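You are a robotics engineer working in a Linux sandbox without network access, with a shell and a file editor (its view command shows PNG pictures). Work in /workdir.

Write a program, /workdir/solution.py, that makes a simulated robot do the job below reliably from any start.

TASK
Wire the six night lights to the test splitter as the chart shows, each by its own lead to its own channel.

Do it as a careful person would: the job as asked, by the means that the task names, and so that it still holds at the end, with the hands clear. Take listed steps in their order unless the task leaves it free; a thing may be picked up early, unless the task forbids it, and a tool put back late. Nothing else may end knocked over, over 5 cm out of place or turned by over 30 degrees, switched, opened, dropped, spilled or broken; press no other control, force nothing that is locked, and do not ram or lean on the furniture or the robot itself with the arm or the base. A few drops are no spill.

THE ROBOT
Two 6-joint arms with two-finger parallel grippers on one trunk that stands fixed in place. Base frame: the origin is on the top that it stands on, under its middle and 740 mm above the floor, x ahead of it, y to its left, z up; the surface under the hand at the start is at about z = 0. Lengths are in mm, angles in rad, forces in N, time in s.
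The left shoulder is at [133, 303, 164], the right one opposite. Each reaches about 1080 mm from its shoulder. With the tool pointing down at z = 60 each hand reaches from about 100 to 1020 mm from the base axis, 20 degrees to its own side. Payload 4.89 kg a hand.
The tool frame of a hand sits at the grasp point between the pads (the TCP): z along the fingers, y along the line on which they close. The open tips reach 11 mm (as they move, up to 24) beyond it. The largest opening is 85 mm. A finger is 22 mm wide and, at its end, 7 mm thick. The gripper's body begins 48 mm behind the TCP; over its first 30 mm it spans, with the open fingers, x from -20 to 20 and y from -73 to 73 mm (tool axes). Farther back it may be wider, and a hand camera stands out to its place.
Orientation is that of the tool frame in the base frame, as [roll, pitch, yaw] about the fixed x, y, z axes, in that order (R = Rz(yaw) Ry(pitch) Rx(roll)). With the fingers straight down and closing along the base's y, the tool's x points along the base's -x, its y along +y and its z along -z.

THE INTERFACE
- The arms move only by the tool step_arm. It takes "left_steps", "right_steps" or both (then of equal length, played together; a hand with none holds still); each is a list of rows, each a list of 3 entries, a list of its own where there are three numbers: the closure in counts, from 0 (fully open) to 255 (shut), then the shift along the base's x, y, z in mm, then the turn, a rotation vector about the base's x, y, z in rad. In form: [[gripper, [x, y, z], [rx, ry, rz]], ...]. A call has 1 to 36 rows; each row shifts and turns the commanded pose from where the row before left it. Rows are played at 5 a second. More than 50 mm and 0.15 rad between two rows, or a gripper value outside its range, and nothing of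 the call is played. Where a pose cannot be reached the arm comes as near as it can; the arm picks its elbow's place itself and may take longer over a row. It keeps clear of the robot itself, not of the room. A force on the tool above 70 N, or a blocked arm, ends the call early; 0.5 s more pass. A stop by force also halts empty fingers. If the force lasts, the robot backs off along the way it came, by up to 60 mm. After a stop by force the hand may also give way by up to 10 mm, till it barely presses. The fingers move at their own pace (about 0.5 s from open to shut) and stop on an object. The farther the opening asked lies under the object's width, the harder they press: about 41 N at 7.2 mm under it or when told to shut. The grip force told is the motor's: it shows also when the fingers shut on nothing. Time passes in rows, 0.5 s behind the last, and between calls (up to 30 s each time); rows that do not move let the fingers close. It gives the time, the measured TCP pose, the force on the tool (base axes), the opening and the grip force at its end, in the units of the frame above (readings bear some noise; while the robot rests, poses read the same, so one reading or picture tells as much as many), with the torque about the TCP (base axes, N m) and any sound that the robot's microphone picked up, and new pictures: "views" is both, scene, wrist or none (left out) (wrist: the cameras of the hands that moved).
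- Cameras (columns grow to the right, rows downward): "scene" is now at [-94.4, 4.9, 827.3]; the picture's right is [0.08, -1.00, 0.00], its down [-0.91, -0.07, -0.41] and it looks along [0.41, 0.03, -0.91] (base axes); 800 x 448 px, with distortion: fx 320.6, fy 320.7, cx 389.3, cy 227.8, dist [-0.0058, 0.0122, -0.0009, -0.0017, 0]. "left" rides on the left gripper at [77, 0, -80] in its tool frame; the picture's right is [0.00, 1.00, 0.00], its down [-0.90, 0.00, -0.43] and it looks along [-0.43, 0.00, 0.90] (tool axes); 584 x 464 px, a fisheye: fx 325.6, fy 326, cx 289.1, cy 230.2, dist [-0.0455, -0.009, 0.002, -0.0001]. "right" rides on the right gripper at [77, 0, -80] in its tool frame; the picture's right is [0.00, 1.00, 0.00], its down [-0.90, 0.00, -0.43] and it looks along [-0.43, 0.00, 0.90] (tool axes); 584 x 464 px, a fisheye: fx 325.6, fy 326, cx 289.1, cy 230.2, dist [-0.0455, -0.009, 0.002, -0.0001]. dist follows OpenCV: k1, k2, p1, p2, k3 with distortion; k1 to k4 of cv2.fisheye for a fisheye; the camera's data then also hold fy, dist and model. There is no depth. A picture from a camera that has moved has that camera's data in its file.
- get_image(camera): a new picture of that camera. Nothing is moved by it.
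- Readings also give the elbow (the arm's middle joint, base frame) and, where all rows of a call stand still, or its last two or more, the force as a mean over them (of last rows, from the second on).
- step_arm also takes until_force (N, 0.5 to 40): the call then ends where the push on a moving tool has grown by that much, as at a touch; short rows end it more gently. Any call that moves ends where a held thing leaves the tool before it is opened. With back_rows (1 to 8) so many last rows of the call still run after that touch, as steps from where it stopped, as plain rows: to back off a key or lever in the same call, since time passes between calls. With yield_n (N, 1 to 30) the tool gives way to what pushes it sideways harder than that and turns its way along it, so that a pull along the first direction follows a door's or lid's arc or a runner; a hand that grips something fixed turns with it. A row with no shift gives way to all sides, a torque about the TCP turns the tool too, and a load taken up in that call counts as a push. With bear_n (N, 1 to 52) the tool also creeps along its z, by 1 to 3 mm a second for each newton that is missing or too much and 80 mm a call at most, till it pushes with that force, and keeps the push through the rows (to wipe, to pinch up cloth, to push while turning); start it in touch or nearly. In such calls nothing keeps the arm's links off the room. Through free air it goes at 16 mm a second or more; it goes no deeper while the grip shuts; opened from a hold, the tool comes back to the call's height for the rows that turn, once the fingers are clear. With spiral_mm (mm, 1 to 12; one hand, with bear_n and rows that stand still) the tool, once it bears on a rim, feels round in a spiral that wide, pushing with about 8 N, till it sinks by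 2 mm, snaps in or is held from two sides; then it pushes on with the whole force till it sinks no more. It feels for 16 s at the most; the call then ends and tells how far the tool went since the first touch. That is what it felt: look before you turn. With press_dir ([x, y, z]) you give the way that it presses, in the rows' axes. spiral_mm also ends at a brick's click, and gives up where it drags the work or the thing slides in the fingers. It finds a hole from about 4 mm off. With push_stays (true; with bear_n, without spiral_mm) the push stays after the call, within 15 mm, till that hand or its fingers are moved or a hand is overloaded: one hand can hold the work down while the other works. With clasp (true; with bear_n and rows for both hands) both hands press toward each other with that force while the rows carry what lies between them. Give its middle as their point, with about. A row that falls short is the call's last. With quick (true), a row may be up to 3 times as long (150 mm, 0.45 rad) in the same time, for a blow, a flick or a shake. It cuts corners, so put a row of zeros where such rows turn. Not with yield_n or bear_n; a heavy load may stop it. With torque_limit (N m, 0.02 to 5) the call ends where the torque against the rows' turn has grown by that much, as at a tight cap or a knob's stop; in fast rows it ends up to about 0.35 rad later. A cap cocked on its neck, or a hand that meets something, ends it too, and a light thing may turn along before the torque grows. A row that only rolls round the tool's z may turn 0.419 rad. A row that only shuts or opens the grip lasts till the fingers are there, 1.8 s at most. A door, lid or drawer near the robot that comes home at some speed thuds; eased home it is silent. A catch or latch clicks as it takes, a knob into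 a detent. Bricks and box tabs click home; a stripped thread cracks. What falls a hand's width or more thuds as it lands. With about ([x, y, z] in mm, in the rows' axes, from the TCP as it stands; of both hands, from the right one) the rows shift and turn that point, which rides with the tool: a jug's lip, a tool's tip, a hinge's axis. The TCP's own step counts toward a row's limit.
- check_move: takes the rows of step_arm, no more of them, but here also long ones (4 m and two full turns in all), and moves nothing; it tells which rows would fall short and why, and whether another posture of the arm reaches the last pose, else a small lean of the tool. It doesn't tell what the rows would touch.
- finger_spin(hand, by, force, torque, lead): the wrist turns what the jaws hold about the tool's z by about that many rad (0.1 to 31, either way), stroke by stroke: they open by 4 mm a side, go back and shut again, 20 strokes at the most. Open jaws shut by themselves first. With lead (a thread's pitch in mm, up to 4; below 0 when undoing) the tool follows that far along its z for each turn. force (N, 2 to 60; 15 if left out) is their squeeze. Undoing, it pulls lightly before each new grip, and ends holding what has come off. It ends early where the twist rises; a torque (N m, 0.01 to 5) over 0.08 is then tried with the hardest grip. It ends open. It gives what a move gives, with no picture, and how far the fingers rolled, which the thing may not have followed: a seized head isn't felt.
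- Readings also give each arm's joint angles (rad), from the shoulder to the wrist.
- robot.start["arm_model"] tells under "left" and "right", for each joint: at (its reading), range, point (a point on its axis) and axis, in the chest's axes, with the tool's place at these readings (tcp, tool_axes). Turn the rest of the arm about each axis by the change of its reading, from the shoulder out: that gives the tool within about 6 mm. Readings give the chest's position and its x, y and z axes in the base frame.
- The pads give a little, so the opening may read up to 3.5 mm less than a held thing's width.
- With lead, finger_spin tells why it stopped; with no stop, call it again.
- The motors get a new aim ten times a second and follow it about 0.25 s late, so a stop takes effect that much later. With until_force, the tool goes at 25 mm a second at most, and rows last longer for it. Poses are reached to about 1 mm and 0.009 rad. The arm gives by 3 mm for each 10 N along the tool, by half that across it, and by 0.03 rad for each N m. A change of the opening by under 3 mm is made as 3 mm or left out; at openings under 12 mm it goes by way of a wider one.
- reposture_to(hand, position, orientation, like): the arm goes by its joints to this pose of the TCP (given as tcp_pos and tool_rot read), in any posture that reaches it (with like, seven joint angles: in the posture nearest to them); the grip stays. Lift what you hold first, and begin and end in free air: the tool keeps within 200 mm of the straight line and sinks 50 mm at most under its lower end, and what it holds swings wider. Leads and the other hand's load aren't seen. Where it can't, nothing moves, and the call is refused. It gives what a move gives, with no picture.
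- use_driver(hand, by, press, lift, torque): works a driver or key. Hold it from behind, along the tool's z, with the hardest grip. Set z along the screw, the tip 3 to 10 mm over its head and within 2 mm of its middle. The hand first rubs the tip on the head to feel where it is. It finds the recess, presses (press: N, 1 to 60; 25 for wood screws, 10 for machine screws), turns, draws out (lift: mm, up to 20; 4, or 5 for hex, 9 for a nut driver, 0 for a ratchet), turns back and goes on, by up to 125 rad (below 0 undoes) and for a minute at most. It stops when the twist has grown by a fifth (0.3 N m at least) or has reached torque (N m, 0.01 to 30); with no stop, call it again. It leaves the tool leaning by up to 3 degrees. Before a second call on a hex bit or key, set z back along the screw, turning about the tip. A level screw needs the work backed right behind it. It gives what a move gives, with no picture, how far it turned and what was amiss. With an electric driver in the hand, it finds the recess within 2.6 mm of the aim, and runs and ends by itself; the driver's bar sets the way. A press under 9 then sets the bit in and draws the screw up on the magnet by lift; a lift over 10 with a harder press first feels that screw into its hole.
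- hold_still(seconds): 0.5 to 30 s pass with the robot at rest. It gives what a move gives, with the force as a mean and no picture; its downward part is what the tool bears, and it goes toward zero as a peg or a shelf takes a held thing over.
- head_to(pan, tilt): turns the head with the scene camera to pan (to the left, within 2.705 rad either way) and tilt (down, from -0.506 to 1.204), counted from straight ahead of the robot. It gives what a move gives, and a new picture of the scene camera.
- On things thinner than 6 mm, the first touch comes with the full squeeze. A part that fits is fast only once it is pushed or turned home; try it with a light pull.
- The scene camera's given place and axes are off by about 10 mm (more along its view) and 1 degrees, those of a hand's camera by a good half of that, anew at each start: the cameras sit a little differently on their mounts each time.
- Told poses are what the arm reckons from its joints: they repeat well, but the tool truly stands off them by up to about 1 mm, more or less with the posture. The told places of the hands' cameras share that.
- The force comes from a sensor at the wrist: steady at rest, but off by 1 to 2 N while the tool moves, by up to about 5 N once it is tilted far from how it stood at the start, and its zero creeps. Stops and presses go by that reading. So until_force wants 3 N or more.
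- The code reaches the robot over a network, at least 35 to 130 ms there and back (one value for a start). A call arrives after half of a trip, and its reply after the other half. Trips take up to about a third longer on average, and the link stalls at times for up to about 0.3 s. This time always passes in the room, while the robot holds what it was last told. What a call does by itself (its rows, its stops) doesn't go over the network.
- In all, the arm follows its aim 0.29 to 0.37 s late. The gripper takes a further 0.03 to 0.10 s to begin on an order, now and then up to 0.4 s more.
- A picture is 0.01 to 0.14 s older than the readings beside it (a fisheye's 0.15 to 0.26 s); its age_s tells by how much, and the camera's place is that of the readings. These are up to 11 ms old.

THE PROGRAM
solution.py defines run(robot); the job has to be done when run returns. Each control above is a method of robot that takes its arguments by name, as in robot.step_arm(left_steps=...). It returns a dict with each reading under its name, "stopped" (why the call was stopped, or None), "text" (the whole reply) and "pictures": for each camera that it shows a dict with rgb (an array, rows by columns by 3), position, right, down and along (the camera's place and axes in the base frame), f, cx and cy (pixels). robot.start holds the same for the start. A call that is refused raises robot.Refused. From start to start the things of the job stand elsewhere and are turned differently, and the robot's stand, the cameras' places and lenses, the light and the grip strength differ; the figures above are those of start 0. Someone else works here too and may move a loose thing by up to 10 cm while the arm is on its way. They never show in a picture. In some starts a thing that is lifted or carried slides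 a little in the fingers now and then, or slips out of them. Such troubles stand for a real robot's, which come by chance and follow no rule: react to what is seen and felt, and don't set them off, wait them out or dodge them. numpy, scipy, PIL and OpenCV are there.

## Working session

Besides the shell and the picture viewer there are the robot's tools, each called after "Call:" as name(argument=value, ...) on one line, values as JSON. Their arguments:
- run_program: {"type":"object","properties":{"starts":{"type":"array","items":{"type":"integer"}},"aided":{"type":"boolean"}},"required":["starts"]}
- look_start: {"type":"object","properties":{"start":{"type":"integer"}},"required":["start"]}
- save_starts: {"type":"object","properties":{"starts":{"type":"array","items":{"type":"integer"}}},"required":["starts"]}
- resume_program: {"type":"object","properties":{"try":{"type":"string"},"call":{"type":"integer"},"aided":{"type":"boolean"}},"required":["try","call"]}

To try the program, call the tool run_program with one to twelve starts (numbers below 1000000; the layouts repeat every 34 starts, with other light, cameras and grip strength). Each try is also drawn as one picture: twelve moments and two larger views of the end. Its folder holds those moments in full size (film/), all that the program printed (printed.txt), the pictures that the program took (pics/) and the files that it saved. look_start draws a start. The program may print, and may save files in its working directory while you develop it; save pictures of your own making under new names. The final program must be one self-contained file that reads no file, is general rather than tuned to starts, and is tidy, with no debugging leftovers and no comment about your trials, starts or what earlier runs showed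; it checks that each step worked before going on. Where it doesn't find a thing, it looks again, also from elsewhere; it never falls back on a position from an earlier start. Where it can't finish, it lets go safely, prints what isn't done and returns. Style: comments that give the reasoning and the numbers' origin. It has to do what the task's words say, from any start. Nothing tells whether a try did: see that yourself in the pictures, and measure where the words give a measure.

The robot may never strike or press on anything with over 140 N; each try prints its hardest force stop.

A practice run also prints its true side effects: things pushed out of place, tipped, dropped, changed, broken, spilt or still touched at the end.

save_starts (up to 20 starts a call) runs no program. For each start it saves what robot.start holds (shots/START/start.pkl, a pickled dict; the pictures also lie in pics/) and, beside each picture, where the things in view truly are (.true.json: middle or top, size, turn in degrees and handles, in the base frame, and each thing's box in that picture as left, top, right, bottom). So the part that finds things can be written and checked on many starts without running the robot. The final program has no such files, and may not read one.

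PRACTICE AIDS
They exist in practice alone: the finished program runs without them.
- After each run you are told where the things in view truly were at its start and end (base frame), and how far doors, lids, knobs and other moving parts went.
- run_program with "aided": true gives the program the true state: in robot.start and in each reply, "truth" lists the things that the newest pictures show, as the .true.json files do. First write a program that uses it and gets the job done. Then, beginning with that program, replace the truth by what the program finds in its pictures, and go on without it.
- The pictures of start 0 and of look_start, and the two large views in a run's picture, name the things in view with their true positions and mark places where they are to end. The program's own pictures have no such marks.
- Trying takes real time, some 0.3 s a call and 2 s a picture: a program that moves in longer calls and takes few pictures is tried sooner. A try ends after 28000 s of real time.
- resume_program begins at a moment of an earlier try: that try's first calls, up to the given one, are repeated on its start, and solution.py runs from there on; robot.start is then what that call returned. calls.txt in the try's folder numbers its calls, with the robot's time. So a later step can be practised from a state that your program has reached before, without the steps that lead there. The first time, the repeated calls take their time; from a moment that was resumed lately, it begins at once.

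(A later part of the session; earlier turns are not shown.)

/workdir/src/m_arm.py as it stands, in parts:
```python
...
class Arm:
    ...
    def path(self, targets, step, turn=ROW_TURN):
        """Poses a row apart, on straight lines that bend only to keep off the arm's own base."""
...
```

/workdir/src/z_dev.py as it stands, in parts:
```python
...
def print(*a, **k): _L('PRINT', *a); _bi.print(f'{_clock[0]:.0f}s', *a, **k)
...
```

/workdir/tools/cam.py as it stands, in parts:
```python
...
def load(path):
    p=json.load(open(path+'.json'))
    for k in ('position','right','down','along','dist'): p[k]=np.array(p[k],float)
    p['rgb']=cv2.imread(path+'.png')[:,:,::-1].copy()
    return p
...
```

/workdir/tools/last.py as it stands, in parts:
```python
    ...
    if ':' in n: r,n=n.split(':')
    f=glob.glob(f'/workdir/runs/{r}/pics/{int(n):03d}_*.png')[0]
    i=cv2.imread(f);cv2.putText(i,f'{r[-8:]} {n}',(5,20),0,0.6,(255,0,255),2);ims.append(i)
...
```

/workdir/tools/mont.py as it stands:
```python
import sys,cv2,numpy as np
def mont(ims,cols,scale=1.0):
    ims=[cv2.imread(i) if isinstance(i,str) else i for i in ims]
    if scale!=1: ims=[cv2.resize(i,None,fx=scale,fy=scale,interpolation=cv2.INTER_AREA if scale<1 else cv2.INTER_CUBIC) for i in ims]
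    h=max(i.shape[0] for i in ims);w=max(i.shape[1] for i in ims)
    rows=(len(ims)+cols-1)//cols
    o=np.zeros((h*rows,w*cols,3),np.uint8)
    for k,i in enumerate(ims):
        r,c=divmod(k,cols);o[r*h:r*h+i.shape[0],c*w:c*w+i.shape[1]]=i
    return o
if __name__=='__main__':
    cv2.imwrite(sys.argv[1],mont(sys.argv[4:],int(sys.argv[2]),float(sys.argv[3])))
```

Call:
run_program(starts=[352,353,354,355,356,357,358,359,363,365,370,373], aided=false)

```text
start 352: the program ran to its end; ended at 2704 s after 1353 calls; force stops 0; side effects: none; picture: runs/037_start352/film.png
truly, at the start (base frame, mm): black lead middle [319.0, 261.0, 5.0]; black flat plug middle [358.0, 371.0, 7.0], turned 149.0 degrees; black round plug middle [395.0, 350.0, 6.0], turned 158.0 degrees; red lead middle [268.0, 513.0, 2.0]; red flat plug middle [192.0, 601.0, 6.0], turned -149.0 degrees; red round plug middle [226.0, 622.0, 6.0], turned -149.0 degrees; blue lead middle [369.0, 19.0, 2.0]; blue flat plug middle [365.0, 136.0, 6.0], turned 172.0 degrees; blue round plug middle [404.0, 131.0, 6.0], turned 172.0 degrees; yellow lead middle [204.0, 161.0, 2.0]; yellow flat plug middle [176.0, 274.0, 6.0], turned -176.0 degrees; yellow round plug middle [216.0, 277.0, 6.0], turned -176.0 degrees; white lead middle [333.0, 284.0, 3.0]; white flat plug middle [255.0, 370.0, 6.0], turned -151.0 degrees; white round plug middle [289.0, 393.0, 6.0], turned -147.0 degrees; green lead middle [360.0, 469.0, 2.0]
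truly, at the end (base frame, mm): black lead middle [356.0, 525.0, 14.0]; black flat plug middle [431.0, 377.0, 33.0], turned 88.0 degrees; red lead middle [353.0, 460.0, 33.0]; red flat plug middle [431.0, 345.0, 33.0], turned -90.0 degrees; blue lead middle [388.0, 343.0, 28.0]; blue flat plug middle [337.0, 178.0, 16.0], turned -168.0 degrees; blue round plug middle [431.0, 482.0, 33.0], turned 90.0 degrees; yellow lead middle [345.0, 281.0, 14.0]; yellow flat plug middle [431.0, 284.0, 33.0], turned 89.0 degrees; yellow round plug middle [431.0, 178.0, 33.0], turned 89.0 degrees; white lead middle [363.0, 219.0, 14.0]; white flat plug middle [431.0, 252.0, 33.0], turned 92.0 degrees; white round plug middle [431.0, 85.0, 33.0], turned 89.0 degrees; green lead middle [367.0, 162.0, 18.0]; green flat plug middle [431.0, 314.0, 33.0], turned 92.0 degrees; green round plug middle [431.0, -7.0, 33.0], turned 87.0 degrees
: the blue plug in the fingers is on edge.
Trying again: the blue plug in the fingers is on edge.
Trying again: the blue plug in the fingers is on edge.
Trying again: the blue plug in the fingers is on edge.
Trying again: the blue plug in the fingers is on edge.
Trying again: the blue plug in the fingers is on edge.
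Trying again: the blue plug in the fingers is on edge.
Trying again: the blue plug in the fingers is on edge.
Trying again: the blue plug in the fingers is on edge.
Trying again: the blue plug in the fingers is on edge.
Trying again: the blue plug in the fingers is on edge.
Trying again: the blue plug in the fingers is on edge.
Trying again: the blue plug in the fingers is on edge.
Trying again: the blue plug in the fingers is on edge.
Trying again: the blue plug in the fingers is on edge.
Trying again: the blue plug in the fingers is on edge.
Trying again: the blue plug in the fingers is on edge.
Trying again: the blue plug in the fingers is on edge.
Trying again: the blue plug in the fingers is on edge.
Trying again: the blue plug in the fingers is on edge.
Trying again: the blue plug in the fingers is on edge.
Trying again: the blue plug in the fingers is on edge.
Trying again: the blue plug in the fingers is on edge.
Trying again: the blue plug in the fingers is on edge.
Trying again: the blue plug in the fingers is on edge.
Trying again: the blue plug in the fingers is on edge.
Trying again: the blue plug in the fingers is on edge.
Trying again: the blue plug in the fingers is on edge.
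Trying again: the blue plug in the fingers is on edge.
Trying again: the blue plug in the fingers is on edge.
Trying again: the blue plug in the fingers is on edge.
Trying again: the blue plug in the fingers is on edge.
Trying again: the blue plug in the fingers is on edge.
Trying again: the blue plug in the fingers is on edge.
Trying again: the blue plug in the fingers is on edge.
Trying again: the blue plug in the fingers is on edge.
Trying again: the blue plug in the fingers is on edge.
Trying again: the blue plug in the fingers is on edge.
Trying again: the blue plug in the fingers is on edge.
Trying again: the blue plug in the fingers is on edge.
Trying again: the blue plug in the fingers is on edge.
Trying again: the blue plug in the fingers is on edge.
Trying again: the blue plug in the fingers is on edge.
Trying again: the blue plug in the fingers is on edge.
Trying again: the blue plug in the fingers is on edge.
Not done: the blue lead's flat plug.

start 353: the program ran to its end; ended at 3023 s after 1361 calls; force stops 0; side effects: none; picture: runs/037_start353/film.png
truly, at the start (base frame, mm): black lead middle [313.0, 336.0, 2.0]; black flat plug middle [308.0, 453.0, 6.0], turned 173.0 degrees; black round plug middle [347.0, 448.0, 6.0], turned 173.0 degrees; red lead middle [49.0, 600.0, 2.0]; red flat plug middle [96.0, 707.0, 6.0], turned 146.0 degrees; red round plug middle [130.0, 685.0, 6.0], turned 146.0 degrees; blue lead middle [359.0, 133.0, 2.0]; blue flat plug middle [333.0, 245.0, 6.0], turned -174.0 degrees; blue round plug middle [370.0, 250.0, 6.0], turned -177.0 degrees; yellow lead middle [216.0, 110.0, 2.0]; yellow flat plug middle [230.0, 226.0, 6.0], turned 163.0 degrees; yellow round plug middle [268.0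, 215.0, 6.0], turned 163.0 degrees; white lead middle [177.0, 231.0, 2.0]; white flat plug middle [177.0, 347.0, 6.0], turned 170.0 degrees; white round plug middle [217.0, 340.0, 6.0], turned 170.0 degrees; green lead middle [281.0, 512.0, 2.0]
truly, at the end (base frame, mm): black lead middle [304.0, 573.0, 22.0]; black flat plug middle [381.0, 427.0, 33.0], turned 88.0 degrees; black round plug middle [381.0, 718.0, 33.0], turned -89.0 degrees; red lead middle [284.0, 516.0, 35.0]; red flat plug middle [381.0, 396.0, 33.0], turned 90.0 degrees; red round plug middle [381.0, 625.0, 33.0], turned -90.0 degrees; blue lead middle [284.0, 514.0, 22.0]; blue flat plug middle [381.0, 458.0, 33.0], turned 90.0 degrees; blue round plug middle [381.0, 532.0, 33.0], turned -90.0 degrees; yellow lead middle [271.0, 280.0, 13.0]; yellow flat plug middle [381.0, 334.0, 33.0], turned 90.0 degrees; yellow round plug middle [381.0, 228.0, 33.0], turned 90.0 degrees; white lead middle [231.0, 129.0, 12.0]; white flat plug middle [120.0, 176.0, 10.0], turned 19.0 degrees; white round plug middle [381.0, 135.0, 33.0], turned 90.0 degrees; green lead middle [317.0, 203.0, 15.0]
ying again: the white plug in the fingers is on edge.
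Trying again: the white plug in the fingers is on edge.
Trying again: the white plug in the fingers is on edge.
Trying again: the white plug in the fingers is on edge.
Trying again: the white plug in the fingers is on edge.
Trying again: the white plug in the fingers is on edge.
Trying again: the white plug in the fingers is on edge.
Trying again: the white plug in the fingers is on edge.
Trying again: the white plug in the fingers is on edge.
Trying again: the white plug in the fingers is on edge.
Trying again: the white plug in the fingers is on edge.
Trying again: the white plug in the fingers is on edge.
Trying again: the white plug in the fingers is on edge.
Trying again: the white plug in the fingers is on edge.
Trying again: the white plug in the fingers is on edge.
Trying again: the white plug in the fingers is on edge.
Trying again: the white plug in the fingers is on edge.
Trying again: the white plug in the fingers is on edge.
Trying again: the white plug in the fingers is on edge.
Trying again: the white plug in the fingers is on edge.
Trying again: the white plug in the fingers is on edge.
Trying again: the white plug in the fingers is on edge.
Trying again: the white plug in the fingers is on edge.
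Trying again: the white plug in the fingers is on edge.
Trying again: the white plug in the fingers is on edge.
Trying again: the white plug in the fingers is on edge.
Trying again: the white plug in the fingers is on edge.
Trying again: the white plug in the fingers is on edge.
Trying again: the white plug in the fingers is on edge.
Trying again: the white plug in the fingers is on edge.
Trying again: the white plug in the fingers is on edge.
Trying again: the white plug in the fingers is on edge.
Trying again: the white plug in the fingers is on edge.
Trying again: the white plug in the fingers is on edge.
Trying again: the white plug in the fingers is on edge.
Trying again: the white plug in the fingers is on edge.
Trying again: the white plug in the fingers is on edge.
Trying again: the white plug in the fingers is on edge.
Trying again: the white plug in the fingers is on edge.
Trying again: the white plug in the fingers is on edge.
Trying again: the white plug in the fingers is on edge.
Trying again: the white plug in the fingers is on edge.
Trying again: the white plug in the fingers is on edge.
Trying again: the white plug in the fingers is on edge.
Not done: the white lead's flat plug.

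start 354: the program ran to its end; ended at 993 s after 369 calls; force stops 0; side effects: none; picture: runs/037_start354/film.png
truly, at the start (base frame, mm): black lead middle [349.0, 72.0, 2.0]; black flat plug middle [284.0, 165.0, 6.0], turned -149.0 degrees; black round plug middle [318.0, 186.0, 6.0], turned -149.0 degrees; red lead middle [238.0, 189.0, 2.0]; red flat plug middle [174.0, 287.0, 6.0], turned -157.0 degrees; red round plug middle [211.0, 303.0, 6.0], turned -157.0 degrees; blue lead middle [292.0, -251.0, 2.0]; blue flat plug middle [281.0, -137.0, 6.0], turned 179.0 degrees; blue round plug middle [321.0, -138.0, 6.0], turned 179.0 degrees; yellow lead middle [190.0, -145.0, 2.0]; yellow flat plug middle [124.0, -48.0, 6.0], turned -155.0 degrees; yellow round plug middle [158.0, -33.0, 6.0], turned -158.0 degrees; white lead middle [192.0, -31.0, 2.0]; white flat plug middle [130.0, 69.0, 6.0], turned -158.0 degrees; white round plug middle [168.0, 83.0, 6.0], turned -158.0 degrees; green lead middle [322.0, 183.0, 7.0]
truly, at the end (base frame, mm): black lead middle [348.0, 268.0, 10.0]; black flat plug middle [380.0, 128.0, 33.0], turned -93.0 degrees; black round plug middle [381.0, 418.0, 33.0], turned 90.0 degrees; red lead middle [304.0, 222.0, 12.0]; red flat plug middle [381.0, 96.0, 33.0], turned 90.0 degrees; red round plug middle [381.0, 325.0, 33.0], turned 90.0 degrees; blue lead middle [312.0, 230.0, 17.0]; blue flat plug middle [381.0, 158.0, 33.0], turned 90.0 degrees; blue round plug middle [381.0, 232.0, 33.0], turned 90.0 degrees; yellow lead middle [274.0, -19.0, 24.0]; yellow flat plug middle [381.0, 34.0, 33.0], turned -90.0 degrees; yellow round plug middle [381.0, -72.0, 33.0], turned 90.0 degrees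; white lead middle [300.0, -90.0, 14.0]; white flat plug middle [381.0, 2.0, 33.0], turned 93.0 degrees; white round plug middle [381.0, -165.0, 33.0], turned 90.0 degrees; green lead middle [320.0, -95.0, 14.0]
All six lights are wired.

start 355: the program ran to its end; ended at 830 s after 313 calls; force stops 0; side effects: none; picture: runs/037_start355/film.png
truly, at the start (base frame, mm): black lead middle [316.0, 353.0, 2.0]; black flat plug middle [317.0, 470.0, 6.0], turned 170.0 degrees; black round plug middle [356.0, 463.0, 6.0], turned 170.0 degrees; red lead middle [186.0, 548.0, 3.0]; red flat plug middle [119.0, 642.0, 6.0], turned -155.0 degrees; red round plug middle [154.0, 662.0, 6.0], turned -154.0 degrees; blue lead middle [320.0, 62.0, 2.0]; blue flat plug middle [315.0, 175.0, 6.0], turned 177.0 degrees; blue round plug middle [352.0, 177.0, 6.0], turned 171.0 degrees; yellow lead middle [235.0, 78.0, 2.0]; yellow flat plug middle [194.0, 190.0, 6.0], turned -164.0 degrees; yellow round plug middle [234.0, 191.0, 6.0], turned -164.0 degrees; white lead middle [225.0, 327.0, 2.0]; white flat plug middle [184.0, 437.0, 6.0], turned -169.0 degrees; white round plug middle [225.0, 443.0, 6.0], turned -170.0 degrees; green lead middle [263.0, 541.0, 3.0]
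truly, at the end (base frame, mm): black lead middle [306.0, 572.0, 13.0]; black flat plug middle [381.0, 427.0, 33.0], turned 88.0 degrees; red lead middle [291.0, 515.0, 25.0]; red flat plug middle [381.0, 395.0, 33.0], turned 90.0 degrees; red round plug middle [381.0, 625.0, 33.0], turned 90.0 degrees; blue lead middle [269.0, 497.0, 22.0]; blue flat plug middle [381.0, 457.0, 33.0], turned 90.0 degrees; blue round plug middle [381.0, 532.0, 33.0], turned -90.0 degrees; yellow lead middle [270.0, 281.0, 13.0]; yellow flat plug middle [381.0, 334.0, 33.0], turned 89.0 degrees; yellow round plug middle [381.0, 228.0, 33.0], turned 90.0 degrees; white lead middle [297.0, 206.0, 28.0]; white flat plug middle [381.0, 303.0, 33.0], turned -90.0 degrees; white round plug middle [381.0, 135.0, 33.0], turned -93.0 degrees; green lead middle [317.0, 203.0, 14.0]; green flat plug middle [381.0, 364.0, 33.0], turned 92.0 degrees
All six lights are wired.

start 356: the program ran to its end; ended at 908 s after 324 calls; force stops 0; side effects: none; picture: runs/037_start356/film.png
truly, at the start (base frame, mm): black lead middle [261.0, -9.0, 2.0]; black flat plug middle [280.0, 106.0, 6.0], turned 161.0 degrees; black round plug middle [318.0, 93.0, 6.0], turned 161.0 degrees; red lead middle [241.0, 204.0, 2.0]; red flat plug middle [192.0, 311.0, 6.0], turned -165.0 degrees; red round plug middle [231.0, 321.0, 6.0], turned -165.0 degrees; blue lead middle [292.0, -259.0, 2.0]; blue flat plug middle [310.0, -167.0, 6.0], turned -174.0 degrees; blue round plug middle [350.0, -162.0, 6.0], turned -174.0 degrees; yellow lead middle [214.0, -184.0, 2.0]; yellow flat plug middle [162.0, -79.0, 6.0], turned -163.0 degrees; yellow round plug middle [200.0, -68.0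, 6.0], turned -163.0 degrees; white lead middle [156.0, 21.0, 2.0]; white flat plug middle [158.0, 138.0, 6.0], turned 169.0 degrees; white round plug middle [198.0, 130.0, 6.0], turned 169.0 degrees; green lead middle [360.0, 280.0, 2.0]
truly, at the end (base frame, mm): black lead middle [327.0, 278.0, 11.0]; black flat plug middle [381.0, 127.0, 32.0], turned 89.0 degrees; black round plug middle [381.0, 418.0, 33.0], turned 90.0 degrees; red lead middle [286.0, 216.0, 21.0]; red flat plug middle [381.0, 96.0, 33.0], turned 89.0 degrees; red round plug middle [381.0, 325.0, 33.0], turned -90.0 degrees; blue lead middle [319.0, 257.0, 18.0]; blue flat plug middle [381.0, 158.0, 33.0], turned 89.0 degrees; blue round plug middle [381.0, 232.0, 33.0], turned 91.0 degrees; yellow lead middle [270.0, -17.0, 12.0]; yellow flat plug middle [381.0, 34.0, 33.0], turned 90.0 degrees; yellow round plug middle [381.0, -72.0, 33.0], turned 90.0 degrees; white lead middle [275.0, -79.0, 15.0]; white flat plug middle [381.0, 3.0, 33.0], turned 90.0 degrees; white round plug middle [381.0, -165.0, 33.0], turned 90.0 degrees; green lead middle [342.0, -106.0, 20.0]
All six lights are wired.

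start 357: the program ran to its end; ended at 816 s after 296 calls; force stops 0; side effects: none; picture: runs/037_start357/film.png
truly, at the start (base frame, mm): black lead middle [301.0, 382.0, 2.0]; black flat plug middle [344.0, 490.0, 6.0], turned 149.0 degrees; black round plug middle [378.0, 470.0, 6.0], turned 149.0 degrees; red lead middle [172.0, 597.0, 2.0]; red flat plug middle [138.0, 709.0, 6.0], turned -173.0 degrees; red round plug middle [178.0, 714.0, 6.0], turned -173.0 degrees; blue lead middle [336.0, 124.0, 2.0]; blue flat plug middle [329.0, 240.0, 6.0], turned 174.0 degrees; blue round plug middle [368.0, 236.0, 6.0], turned 174.0 degrees; yellow lead middle [220.0, 167.0, 2.0]; yellow flat plug middle [228.0, 283.0, 6.0], turned 166.0 degrees; yellow round plug middle [267.0, 274.0, 6.0], turned 166.0 degrees; white lead middle [194.0, 350.0, 2.0]; white flat plug middle [234.0, 459.0, 6.0], turned 150.0 degrees; white round plug middle [269.0, 439.0, 6.0], turned 150.0 degrees; green lead middle [411.0, 656.0, 2.0]
truly, at the end (base frame, mm): black lead middle [356.0, 623.0, 15.0]; black flat plug middle [431.0, 477.0, 33.0], turned 88.0 degrees; red lead middle [335.0, 564.0, 22.0]; red flat plug middle [431.0, 446.0, 33.0], turned 90.0 degrees; red round plug middle [431.0, 675.0, 33.0], turned -90.0 degrees; blue lead middle [320.0, 551.0, 22.0]; blue flat plug middle [431.0, 508.0, 33.0], turned 90.0 degrees; blue round plug middle [431.0, 582.0, 33.0], turned -90.0 degrees; yellow lead middle [320.0, 334.0, 13.0]; yellow flat plug middle [431.0, 384.0, 33.0], turned 89.0 degrees; yellow round plug middle [431.0, 278.0, 33.0], turned 90.0 degrees; white lead middle [325.0, 268.0, 14.0]; white flat plug middle [431.0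, 352.0, 33.0], turned 90.0 degrees; white round plug middle [431.0, 185.0, 33.0], turned 90.0 degrees; green lead middle [367.0, 253.0, 15.0]; green flat plug middle [431.0, 414.0, 33.0], turned 92.0 degrees
All six lights are wired.

start 358: the program ran to its end; ended at 957 s after 332 calls; force stops 0; side effects: none; picture: runs/037_start358/film.png
truly, at the start (base frame, mm): black lead middle [372.0, 401.0, 2.0]; black flat plug middle [329.0, 509.0, 6.0], turned -168.0 degrees; black round plug middle [369.0, 517.0, 6.0], turned -168.0 degrees; red lead middle [182.0, 587.0, 2.0]; red flat plug middle [164.0, 702.0, 6.0], turned 179.0 degrees; red round plug middle [204.0, 702.0, 6.0], turned 179.0 degrees; blue lead middle [413.0, 146.0, 2.0]; blue flat plug middle [363.0, 246.0, 6.0], turned -153.0 degrees; blue round plug middle [399.0, 264.0, 6.0], turned -153.0 degrees; yellow lead middle [240.0, 118.0, 2.0]; yellow flat plug middle [221.0, 233.0, 6.0], turned 179.0 degrees; yellow round plug middle [261.0, 233.0, 6.0], turned 179.0 degrees; white lead middle [231.0, 367.0, 2.0]; white flat plug middle [222.0, 483.0, 6.0], turned 175.0 degrees; white round plug middle [261.0, 480.0, 6.0], turned 175.0 degrees; green lead middle [334.0, 662.0, 2.0]
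truly, at the end (base frame, mm): black lead middle [372.0, 622.0, 11.0]; black flat plug middle [431.0, 477.0, 33.0], turned 88.0 degrees; black round plug middle [431.0, 768.0, 33.0], turned 90.0 degrees; red lead middle [337.0, 564.0, 16.0]; red flat plug middle [431.0, 446.0, 33.0], turned 90.0 degrees; red round plug middle [431.0, 675.0, 33.0], turned -91.0 degrees; blue lead middle [365.0, 583.0, 15.0]; blue flat plug middle [431.0, 508.0, 33.0], turned 89.0 degrees; blue round plug middle [431.0, 582.0, 33.0], turned 90.0 degrees; yellow lead middle [320.0, 327.0, 12.0]; yellow flat plug middle [431.0, 383.0, 33.0], turned 92.0 degrees; yellow round plug middle [431.0, 278.0, 33.0], turned 90.0 degrees; white lead middle [338.0, 252.0, 28.0]; white flat plug middle [431.0, 353.0, 33.0], turned -90.0 degrees; white round plug middle [431.0, 185.0, 33.0], turned 90.0 degrees; green lead middle [363.0, 253.0, 26.0]
All six lights are wired.

start 359: the program ran to its end; ended at 985 s after 355 calls; force stops 0; side effects: none; picture: runs/037_start359/film.png
truly, at the start (base frame, mm): black lead middle [401.0, 276.0, 3.0]; black flat plug middle [342.0, 362.0, 6.0], turned -154.0 degrees; black round plug middle [378.0, 380.0, 6.0], turned -154.0 degrees; red lead middle [239.0, 527.0, 4.0]; red flat plug middle [177.0, 628.0, 6.0], turned -166.0 degrees; red round plug middle [215.0, 638.0, 6.0], turned -166.0 degrees; blue lead middle [415.0, 89.0, 2.0]; blue flat plug middle [365.0, 186.0, 6.0], turned -147.0 degrees; blue round plug middle [398.0, 208.0, 6.0], turned -147.0 degrees; yellow lead middle [232.0, 37.0, 2.0]; yellow flat plug middle [251.0, 152.0, 6.0], turned 161.0 degrees; yellow round plug middle [289.0, 140.0,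 6.0], turned 161.0 degrees; white lead middle [307.0, 326.0, 2.0]; white flat plug middle [253.0, 429.0, 6.0], turned -162.0 degrees; white round plug middle [291.0, 442.0, 6.0], turned -162.0 degrees; green lead middle [310.0, 542.0, 2.0]
truly, at the end (base frame, mm): black lead middle [361.0, 533.0, 22.0]; black flat plug middle [431.0, 377.0, 33.0], turned 88.0 degrees; black round plug middle [431.0, 668.0, 33.0], turned -89.0 degrees; red lead middle [333.0, 461.0, 17.0]; red flat plug middle [431.0, 346.0, 33.0], turned -90.0 degrees; red round plug middle [431.0, 575.0, 33.0], turned -90.0 degrees; blue lead middle [320.0, 444.0, 24.0]; blue flat plug middle [431.0, 407.0, 33.0], turned 90.0 degrees; blue round plug middle [431.0, 482.0, 33.0], turned -90.0 degrees; yellow lead middle [319.0, 234.0, 19.0]; yellow flat plug middle [431.0, 283.0, 33.0], turned -89.0 degrees; yellow round plug middle [431.0, 178.0, 33.0], turned 90.0 degrees; white lead middle [325.0, 170.0, 14.0]; white flat plug middle [431.0, 252.0, 33.0], turned 91.0 degrees; white round plug middle [431.0, 85.0, 33.0], turned 90.0 degrees; green lead middle [370.0, 155.0, 15.0]
All six lights are wired.

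start 363: the program ran to its end; ended at 838 s after 311 calls; force stops 0; side effects: none; picture: runs/037_start363/film.png
truly, at the start (base frame, mm): black lead middle [408.0, 419.0, 2.0]; black flat plug middle [370.0, 528.0, 6.0], turned -168.0 degrees; black round plug middle [409.0, 536.0, 6.0], turned -168.0 degrees; red lead middle [120.0, 615.0, 2.0]; red flat plug middle [152.0, 728.0, 6.0], turned 154.0 degrees; red round plug middle [188.0, 711.0, 6.0], turned 154.0 degrees; blue lead middle [359.0, 100.0, 2.0]; blue flat plug middle [356.0, 212.0, 6.0], turned -178.0 degrees; blue round plug middle [396.0, 214.0, 6.0], turned -178.0 degrees; yellow lead middle [220.0, 186.0, 2.0]; yellow flat plug middle [170.0, 292.0, 6.0], turned -164.0 degrees; yellow round plug middle [209.0, 302.0, 6.0], turned -164.0 degrees; white lead middle [279.0, 278.0, 2.0]; white flat plug middle [235.0, 385.0, 6.0], turned -168.0 degrees; white round plug middle [274.0, 394.0, 6.0], turned -168.0 degrees; green lead middle [357.0, 576.0, 2.0]
truly, at the end (base frame, mm): black lead middle [360.0, 623.0, 16.0]; black flat plug middle [431.0, 477.0, 33.0], turned 88.0 degrees; black round plug middle [431.0, 768.0, 33.0], turned -90.0 degrees; red lead middle [336.0, 564.0, 15.0]; red flat plug middle [431.0, 446.0, 33.0], turned 89.0 degrees; red round plug middle [431.0, 675.0, 33.0], turned -90.0 degrees; blue lead middle [320.0, 552.0, 26.0]; blue flat plug middle [431.0, 507.0, 33.0], turned 91.0 degrees; blue round plug middle [431.0, 582.0, 33.0], turned -90.0 degrees; yellow lead middle [320.0, 333.0, 13.0]; yellow flat plug middle [431.0, 384.0, 33.0], turned 90.0 degrees; yellow round plug middle [431.0, 278.0, 33.0], turned 90.0 degrees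; white lead middle [352.0, 258.0, 14.0]; white flat plug middle [431.0, 352.0, 33.0], turned 92.0 degrees; white round plug middle [431.0, 185.0, 33.0], turned 90.0 degrees; green lead middle [368.0, 254.0, 16.0]
All six lights are wired.

start 365: the program ran to its end; ended at 869 s after 341 calls; force stops 0; side effects: none; picture: runs/037_start365/film.png
truly, at the start (base frame, mm): black lead middle [401.0, 394.0, 3.0]; black flat plug middle [380.0, 509.0, 6.0], turned -179.0 degrees; black round plug middle [420.0, 509.0, 6.0], turned -179.0 degrees; red lead middle [202.0, 562.0, 2.0]; red flat plug middle [136.0, 659.0, 6.0], turned -156.0 degrees; red round plug middle [173.0, 676.0, 6.0], turned -156.0 degrees; blue lead middle [365.0, 89.0, 2.0]; blue flat plug middle [367.0, 187.0, 6.0], turned -165.0 degrees; blue round plug middle [405.0, 198.0, 6.0], turned -165.0 degrees; yellow lead middle [156.0, 256.0, 2.0]; yellow flat plug middle [149.0, 373.0, 6.0], turned 174.0 degrees; yellow round plug middle [189.0, 369.0, 6.0], turned 174.0 degrees; white lead middle [251.0, 271.0, 2.0]; white flat plug middle [223.0, 384.0, 6.0], turned -176.0 degrees; white round plug middle [263.0, 387.0, 6.0], turned -176.0 degrees; green lead middle [361.0, 551.0, 2.0]
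truly, at the end (base frame, mm): black lead middle [363.0, 621.0, 19.0]; black flat plug middle [431.0, 477.0, 33.0], turned 88.0 degrees; black round plug middle [431.0, 768.0, 33.0], turned -89.0 degrees; red lead middle [333.0, 559.0, 18.0]; red flat plug middle [431.0, 446.0, 33.0], turned -90.0 degrees; red round plug middle [431.0, 675.0, 33.0], turned -90.0 degrees; blue lead middle [325.0, 540.0, 28.0]; blue flat plug middle [431.0, 508.0, 33.0], turned 90.0 degrees; blue round plug middle [431.0, 582.0, 33.0], turned -90.0 degrees; yellow lead middle [321.0, 327.0, 23.0]; yellow flat plug middle [431.0, 383.0, 33.0], turned -90.0 degrees; yellow round plug middle [431.0, 278.0, 33.0], turned 91.0 degrees; white lead middle [326.0, 269.0, 13.0]; white flat plug middle [431.0, 352.0, 33.0], turned 91.0 degrees; white round plug middle [431.0, 185.0, 33.0], turned 90.0 degrees; green lead middle [369.0, 254.0, 15.0]
All six lights are wired.

start 370: the program ran to its end; ended at 2197 s after 1010 calls; force stops 0; side effects: none; picture: runs/037_start370/film.png
truly, at the start (base frame, mm): black lead middle [342.0, 25.0, 2.0]; black flat plug middle [325.0, 123.0, 6.0], turned -177.0 degrees; black round plug middle [365.0, 126.0, 6.0], turned -177.0 degrees; red lead middle [275.0, 261.0, 4.0]; red flat plug middle [237.0, 370.0, 6.0], turned -170.0 degrees; red round plug middle [271.0, 379.0, 6.0], turned -176.0 degrees; blue lead middle [365.0, -166.0, 2.0]; blue flat plug middle [342.0, -52.0, 6.0], turned -178.0 degrees; blue round plug middle [382.0, -51.0, 6.0], turned -178.0 degrees; yellow lead middle [257.0, -183.0, 2.0]; yellow flat plug middle [223.0, -71.0, 6.0], turned -173.0 degrees; yellow round plug middle [263.0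, -66.0, 6.0], turned -173.0 degrees; white lead middle [256.0, 2.0, 4.0]; white flat plug middle [208.0, 87.0, 6.0], turned 174.0 degrees; white round plug middle [248.0, 83.0, 6.0], turned 174.0 degrees; green lead middle [289.0, 269.0, 4.0]
truly, at the end (base frame, mm): black lead middle [361.0, 329.0, 15.0]; black flat plug middle [431.0, 177.0, 33.0], turned 88.0 degrees; black round plug middle [431.0, 468.0, 33.0], turned -88.0 degrees; red lead middle [376.0, 247.0, 16.0]; red flat plug middle [431.0, 146.0, 34.0], turned 90.0 degrees; red round plug middle [431.0, 375.0, 33.0], turned -89.0 degrees; blue lead middle [339.0, 244.0, 17.0]; blue flat plug middle [431.0, 208.0, 33.0], turned 90.0 degrees; blue round plug middle [431.0, 282.0, 33.0], turned 90.0 degrees; yellow lead middle [320.0, 30.0, 13.0]; yellow flat plug middle [431.0, 84.0, 33.0], turned 90.0 degrees; yellow round plug middle [431.0, -22.0, 33.0], turned 90.0 degrees; white lead middle [349.0, -56.0, 15.0]; white flat plug middle [431.0, 52.0, 33.0], turned 91.0 degrees; white round plug middle [431.0, -115.0, 33.0], turned 90.0 degrees; green lead middle [393.0, -54.0, 24.0]
Trying again: the right arm was stopped: stopped in row 12 (right hand): the force on the tool changed by as much as was asked; the commanded pose now lies on the row's line, as far along as the tool got.
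Trying again: the red plug in the fingers is on edge.
Trying again: the red plug in the fingers is on edge.
Trying again: the red plug in the fingers is on edge.
Trying again: the red plug in the fingers is on edge.
Trying again: the red plug in the fingers is on edge.
Trying again: the red plug in the fingers is on edge.
Trying again: the red plug in the fingers is on edge.
Trying again: the red plug in the fingers is on edge.
Trying again: the red plug in the fingers is on edge.
Trying again: the red plug in the fingers is on edge.
Trying again: the red plug in the fingers is on edge.
Trying again: the red plug in the fingers is on edge.
Trying again: the red plug in the fingers is on edge.
Trying again: the red plug in the fingers is on edge.
Trying again: the red plug in the fingers is on edge.
Trying again: the red plug in the fingers is on edge.
Trying again: the red plug in the fingers is on edge.
Trying again: the red plug in the fingers is on edge.
Trying again: the red plug in the fingers is on edge.
Trying again: the red plug in the fingers is on edge.
Trying again: the red plug in the fingers is on edge.
Trying again: the red plug in the fingers is on edge.
Trying again: the red plug in the fingers is on edge.
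Trying again: the red plug in the fingers is on edge.
Trying again: the red plug in the fingers is on edge.
Trying again: the red plug in the fingers is on edge.
Trying again: the red plug in the fingers is on edge.
Trying again: the red plug in the fingers is on edge.
Trying again: the red plug in the fingers is on edge.
Trying again: the red plug in the fingers is on edge.
Trying again: the red plug in the fingers is on edge.
Trying again: the red plug in the fingers is on edge.
Trying again: the red plug in the fingers is on edge.
Trying again: the red plug in the fingers is on edge.
All six lights are wired.

start 373: the program ran to its end; ended at 919 s after 328 calls; force stops 0; side effects: none; picture: runs/037_start373/film.png
truly, at the start (base frame, mm): black lead middle [333.0, 91.0, 2.0]; black flat plug middle [372.0, 201.0, 6.0], turned 151.0 degrees; black round plug middle [407.0, 181.0, 6.0], turned 151.0 degrees; red lead middle [232.0, 267.0, 2.0]; red flat plug middle [165.0, 363.0, 6.0], turned -155.0 degrees; red round plug middle [201.0, 380.0, 6.0], turned -155.0 degrees; blue lead middle [349.0, -163.0, 2.0]; blue flat plug middle [340.0, -46.0, 6.0], turned 175.0 degrees; blue round plug middle [379.0, -50.0, 6.0], turned 175.0 degrees; yellow lead middle [222.0, -119.0, 2.0]; yellow flat plug middle [184.0, -8.0, 6.0], turned -171.0 degrees; yellow round plug middle [223.0, -2.0, 6.0], turned -171.0 degrees; white lead middle [251.0, 32.0, 2.0]; white flat plug middle [194.0, 133.0, 6.0], turned -161.0 degrees; white round plug middle [232.0, 147.0, 6.0], turned -161.0 degrees; green lead middle [356.0, 271.0, 2.0]
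truly, at the end (base frame, mm): black lead middle [376.0, 332.0, 23.0]; black flat plug middle [431.0, 177.0, 33.0], turned -90.0 degrees; red lead middle [335.0, 261.0, 13.0]; red flat plug middle [431.0, 146.0, 32.0], turned -91.0 degrees; red round plug middle [431.0, 375.0, 33.0], turned 90.0 degrees; blue lead middle [342.0, 245.0, 18.0]; blue flat plug middle [431.0, 208.0, 33.0], turned 88.0 degrees; blue round plug middle [431.0, 282.0, 33.0], turned 90.0 degrees; yellow lead middle [320.0, 32.0, 12.0]; yellow flat plug middle [431.0, 84.0, 33.0], turned 90.0 degrees; yellow round plug middle [431.0, -22.0, 33.0], turned 90.0 degrees; white lead middle [325.0, -36.0, 16.0]; white flat plug middle [431.0, 52.0, 33.0], turned 90.0 degrees; white round plug middle [431.0, -115.0, 33.0], turned 90.0 degrees; green lead middle [368.0, -47.0, 16.0]; green flat plug middle [431.0, 114.0, 33.0], turned 92.0 degrees
All six lights are wired.
```

```bash
cd /workdir && cat > tools/hi.py <<'EOF'
import glob,sys,cv2,json
sys.path.insert(0,'tools')
from mont import mont
r=sys.argv[1]
fs=sorted([f for f in glob.glob(f'runs/{r}/pics/*.png') if 'scene' not in f],key=lambda f:int(f.split('/')[-1].split('_')[0]))
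print(' '.join(f.split('/')[-1][:-4].replace('_left','l').replace('_right','r')+('H' if json.load(open(f[:-4]+'.json'))['position'][2]>330 else '') for f in fs))
EOF
for s in 352 353 370; do python tools/hi.py 037_start$s; head -c 1500 runs/037_start$s/printed.txt | uniq -c | cut -c1-150;  done
```

```text
000lH 000rH 006r 009rH 015r 027r 038rH 043r 054r 064rH 069r 080r 089rH 094r 104r 114rH 120l 131l 141lH 145l 154l 164lH 168l 184lH 193lH 197l 214l 222lH 226l 241l 250lH 254l 269lH 273l 289l 304lH 309l 325l 334lH 338l 353l 363lH 367l 382lH 386l 403l 410lH 414l 425lH 429l 441lH 445l 456lH 460l 472lH 476l 485l 492lH 496l 507lH 511l 523lH 527l 538lH 542l 551l 563lH 567l 578lH 582l 593lH 597l 606l 614lH 618l 630lH 635r 646rH 650r 661rH 666l 675l 682lH 686l 698lH 702l 713lH 717l 728lH 732l 743lH 748l 759lH 763l 774lH 778l 787l 794lH 798l 809lH 813l 824lH 828l 839lH 843l 854lH 859l 870lH 874l 882l 889lH 893l 904lH 909l 920lH 924l 935lH 939l 950lH 954l 963l 970lH 974l 985lH 989l 1000lH 1004l 1015lH 1019l 1031lH 1035l 1046lH 1053r 1064rH 1068r 1079rH 1083r 1094rH 1099r 1110rH 1114r 1125rH 1129r 1140rH 1144r 1155rH 1159r 1170rH 1174r 1186rH 1190r 1201rH 1205r 1216rH 1220r 1231rH 1235r 1246rH 1251l 1260l 1268lH 1272l 1283lH 1287l 1298lH 1302l 1313lH 1317l 1328lH 1332l 1344lH 1348l 1359lH 1363l 1374lH 1378l 1389lH 1393l 1404lH 1408l
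      1 Trying again: no hold on the black lead is in reach.
      1 Trying again: the red flat plug didn't go in.
     25 Trying again: the blue plug in the fingers is on edge.
      1 Trying again: the blue plu
000lH 000rH 006r 009rH 013rH 016rH 022l 035l 046lH 051l 068lH 073l 083l 093lH 097l 107l 117lH 121l 138l 147lH 151l 166l 176lH 180l 190l 199lH 204l 212l 222lH 226l 235l 243lH 247l 257l 266lH 270l 279l 288lH 298r 308r 315rH 320r 329r 352rH 356r 365r 366r 373rH 377r 388rH 392r 404rH 408r 420rH 425r 433r 434r 442rH 446r 457rH 461r 470r 477rH 481r 492rH 496r 508rH 512r 523rH 527r 539rH 543r 554rH 558r 569rH 574r 582r 589rH 593r 605rH 609r 620rH 624r 635rH 640r 651rH 655r 659r 668r 675rH 679r 690rH 694r 705rH 709r 722rH 726r 737rH 741r 752rH 756r 765r 772rH 776r 787rH 791r 802rH 806r 817rH 821r 833rH 838l 846l 853lH 858r 870rH 874r 885rH 889r 900rH 904r 915rH 919r 931rH 935r 946rH 950r 961rH 965r 976rH 980r 989r 990r 997rH 1001r 1012rH 1016r 1027rH 1031r 1043rH 1047r 1058rH 1062r 1073rH 1077r 1088rH 1092r 1104rH 1109l 1117l 1124lH 1129r 1140rH 1144r 1156rH 1160r 1168r 1169r 1176rH 1180r 1191rH 1195r 1206rH 1211r 1222rH 1226r 1237rH 1241r 1252rH 1256r 1267rH 1271r 1282rH 1287r 1298rH 1302r 1313rH 1317r 1325r 1332rH 1336r 1347rH 1351r 1363rH 1367r 1378rH 1382r 1393rH 1397r 1408rH 1412r
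      1 Trying again: the white flat plug didn't go in.
     25 Trying again: the white plug in the fingers is on edge.
      1 Trying again: the white plug in the fingers is on ed
000lH 000rH 006r 009rH 018l 030l 041lH 048r 060r 071rH 077r 093rH 098r 115r 124rH 131r 146rH 151l 167l 176lH 183r 194rH 199r 210rH 215r 224r 232rH 236r 247r 257rH 261r 270r 278rH 283r 293r 302rH 306r 315r 323rH 327r 337r 346rH 348rH 350rH 354r 363r 372rH 376r 385r 393rH 397r 408rH 412r 424rH 428r 439rH 443r 452r 460rH 464r 475rH 479r 491rH 495r 506rH 510r 521rH 525r 534r 542rH 546r 558rH 562r 573rH 577r 588rH 592r 604rH 608r 619rH 623r 634rH 638r 647r 655rH 659r 670rH 674r 685rH 690r 701rH 705r 716rH 720r 732rH 736r 744r 752rH 756r 768rH 772r 783rH 787r 798rH 802r 813rH 817r 828rH 833r 844rH 848r 859rH 863r 871r 880rH 884r 895rH 899r 910rH 914r 925rH 929r 940rH 944r 956rH 960r 971rH 975r 986rH 991l 1000l 1001l 1009lH 1017l 1025l 1033lH 1040r 1054r 1064l 1066l 1068l
      1 Trying again: the right arm was stopped: stopped in row 12 (right hand): the force on the tool changed by as much as was asked; the commanded 
     24 Trying again: the red plug in the fingers is on edge.
```

```bash
cd /workdir && cat > tools/pp.py <<'EOF'
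"""pp.py run cols scale picnumbers..."""
import glob,sys,cv2,json
sys.path.insert(0,'tools')
from mont import mont
r=sys.argv[1];ims=[]
for n in sys.argv[4:]:
    f=[f for f in glob.glob(f'runs/{r}/pics/{int(n):03d}_*.png') if 'scene' not in f][0]
    i=cv2.imread(f)[0:400,40:544].copy(); cv2.putText(i,f.split('/')[-1][:-4],(5,22),0,0.8,(0,255,255),2); ims.append(i)
cv2.imwrite('v/m.png',mont(ims,int(sys.argv[2]),float(sys.argv[3])))
EOF
python tools/pp.py 037_start353 4 0.75 288 298 308 315 320 329 352 356 365 366 373 377 392 408 425 433 446 461 470 481
```

```text
(no output)
```

View /workdir/v/m.png

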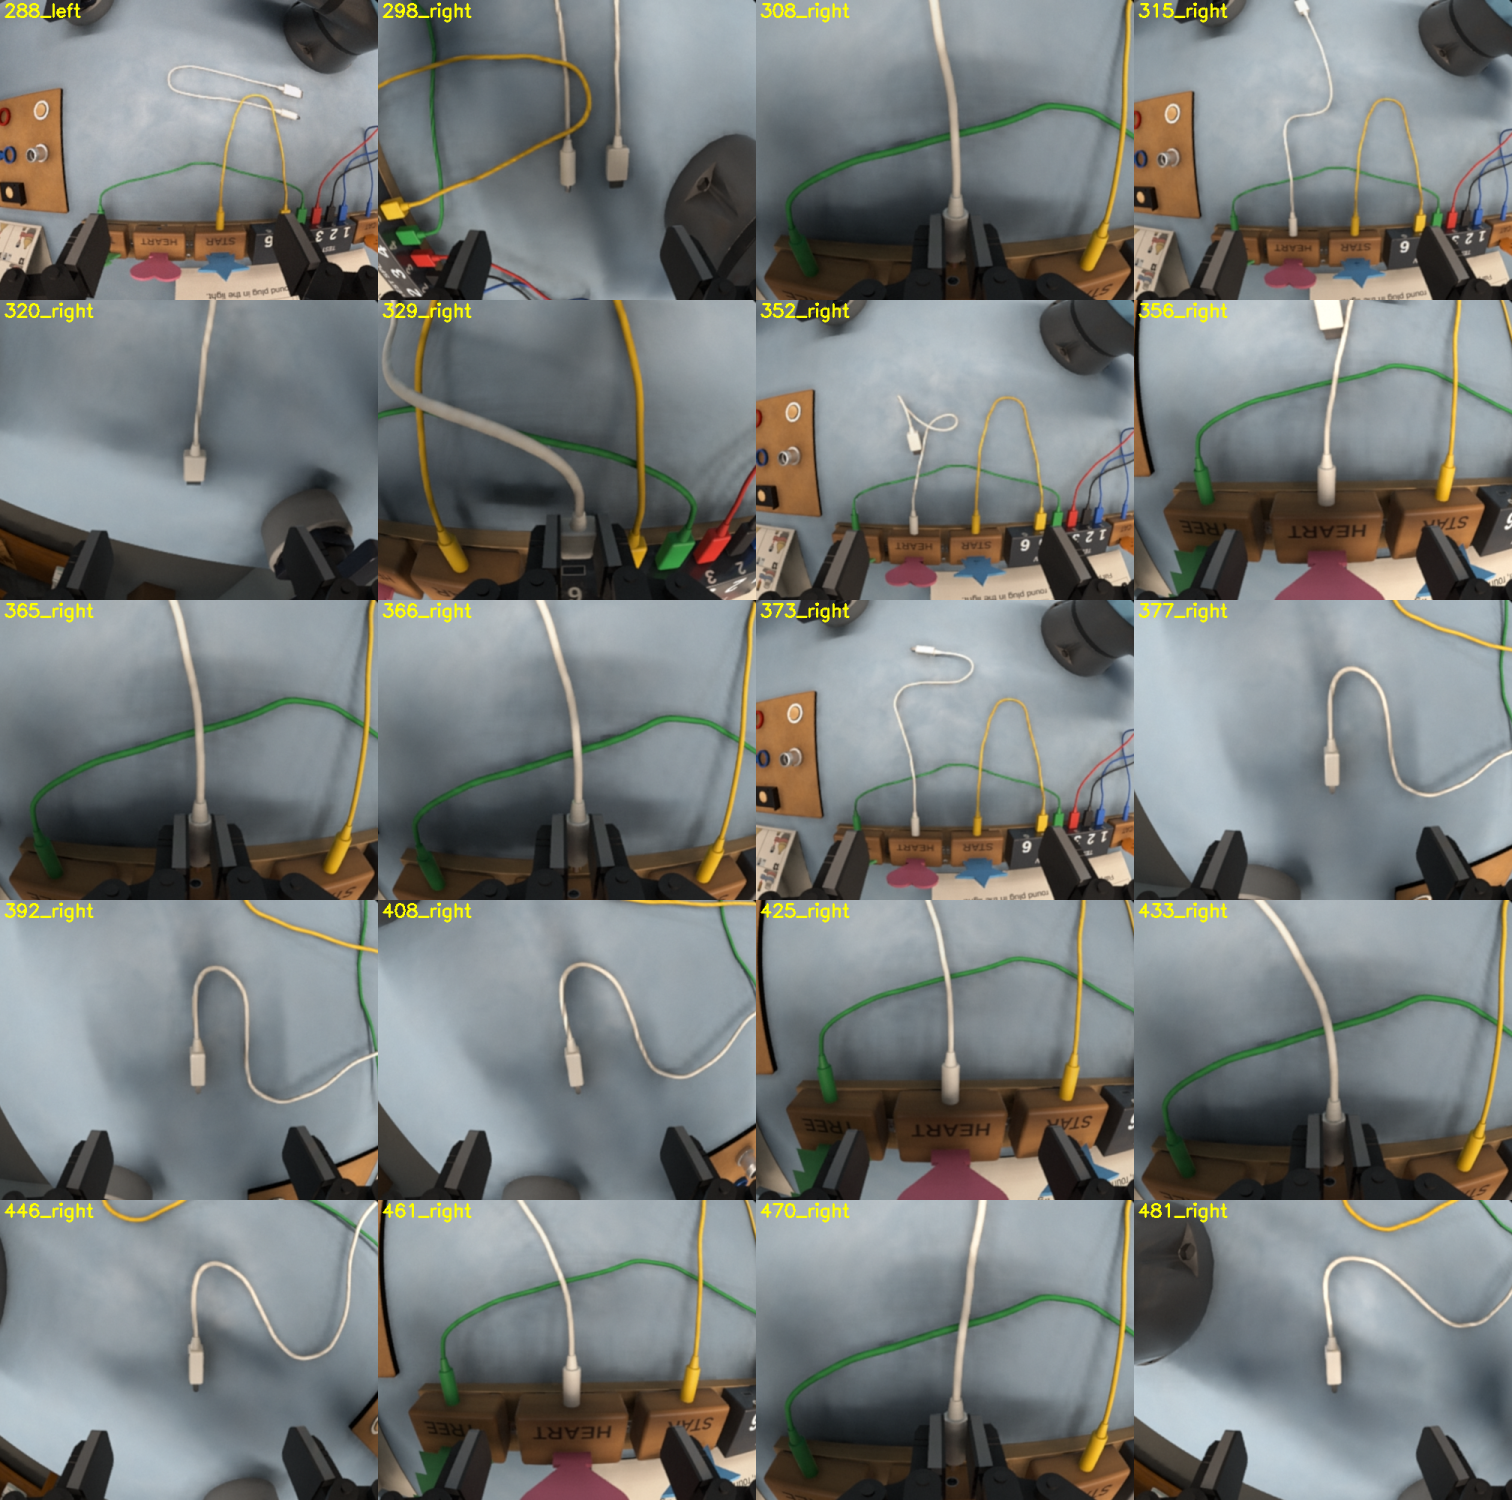

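```bash
cd /workdir && python tools/pp.py 037_start352 5 0.6 164 168 184 193 197 214 222 226 241 250 334 338 353 363 367 382 386 403 410 414 429 445 476 551 1408 && cp v/m.png v/m1.png && python tools/pp.py 037_start370 5 0.6 71 77 93 98 115 124 131 146 151 167 176 183 194 199 215 376 385 393 397 412 464 546 991 1009 1017
```

```text
(no output)
```

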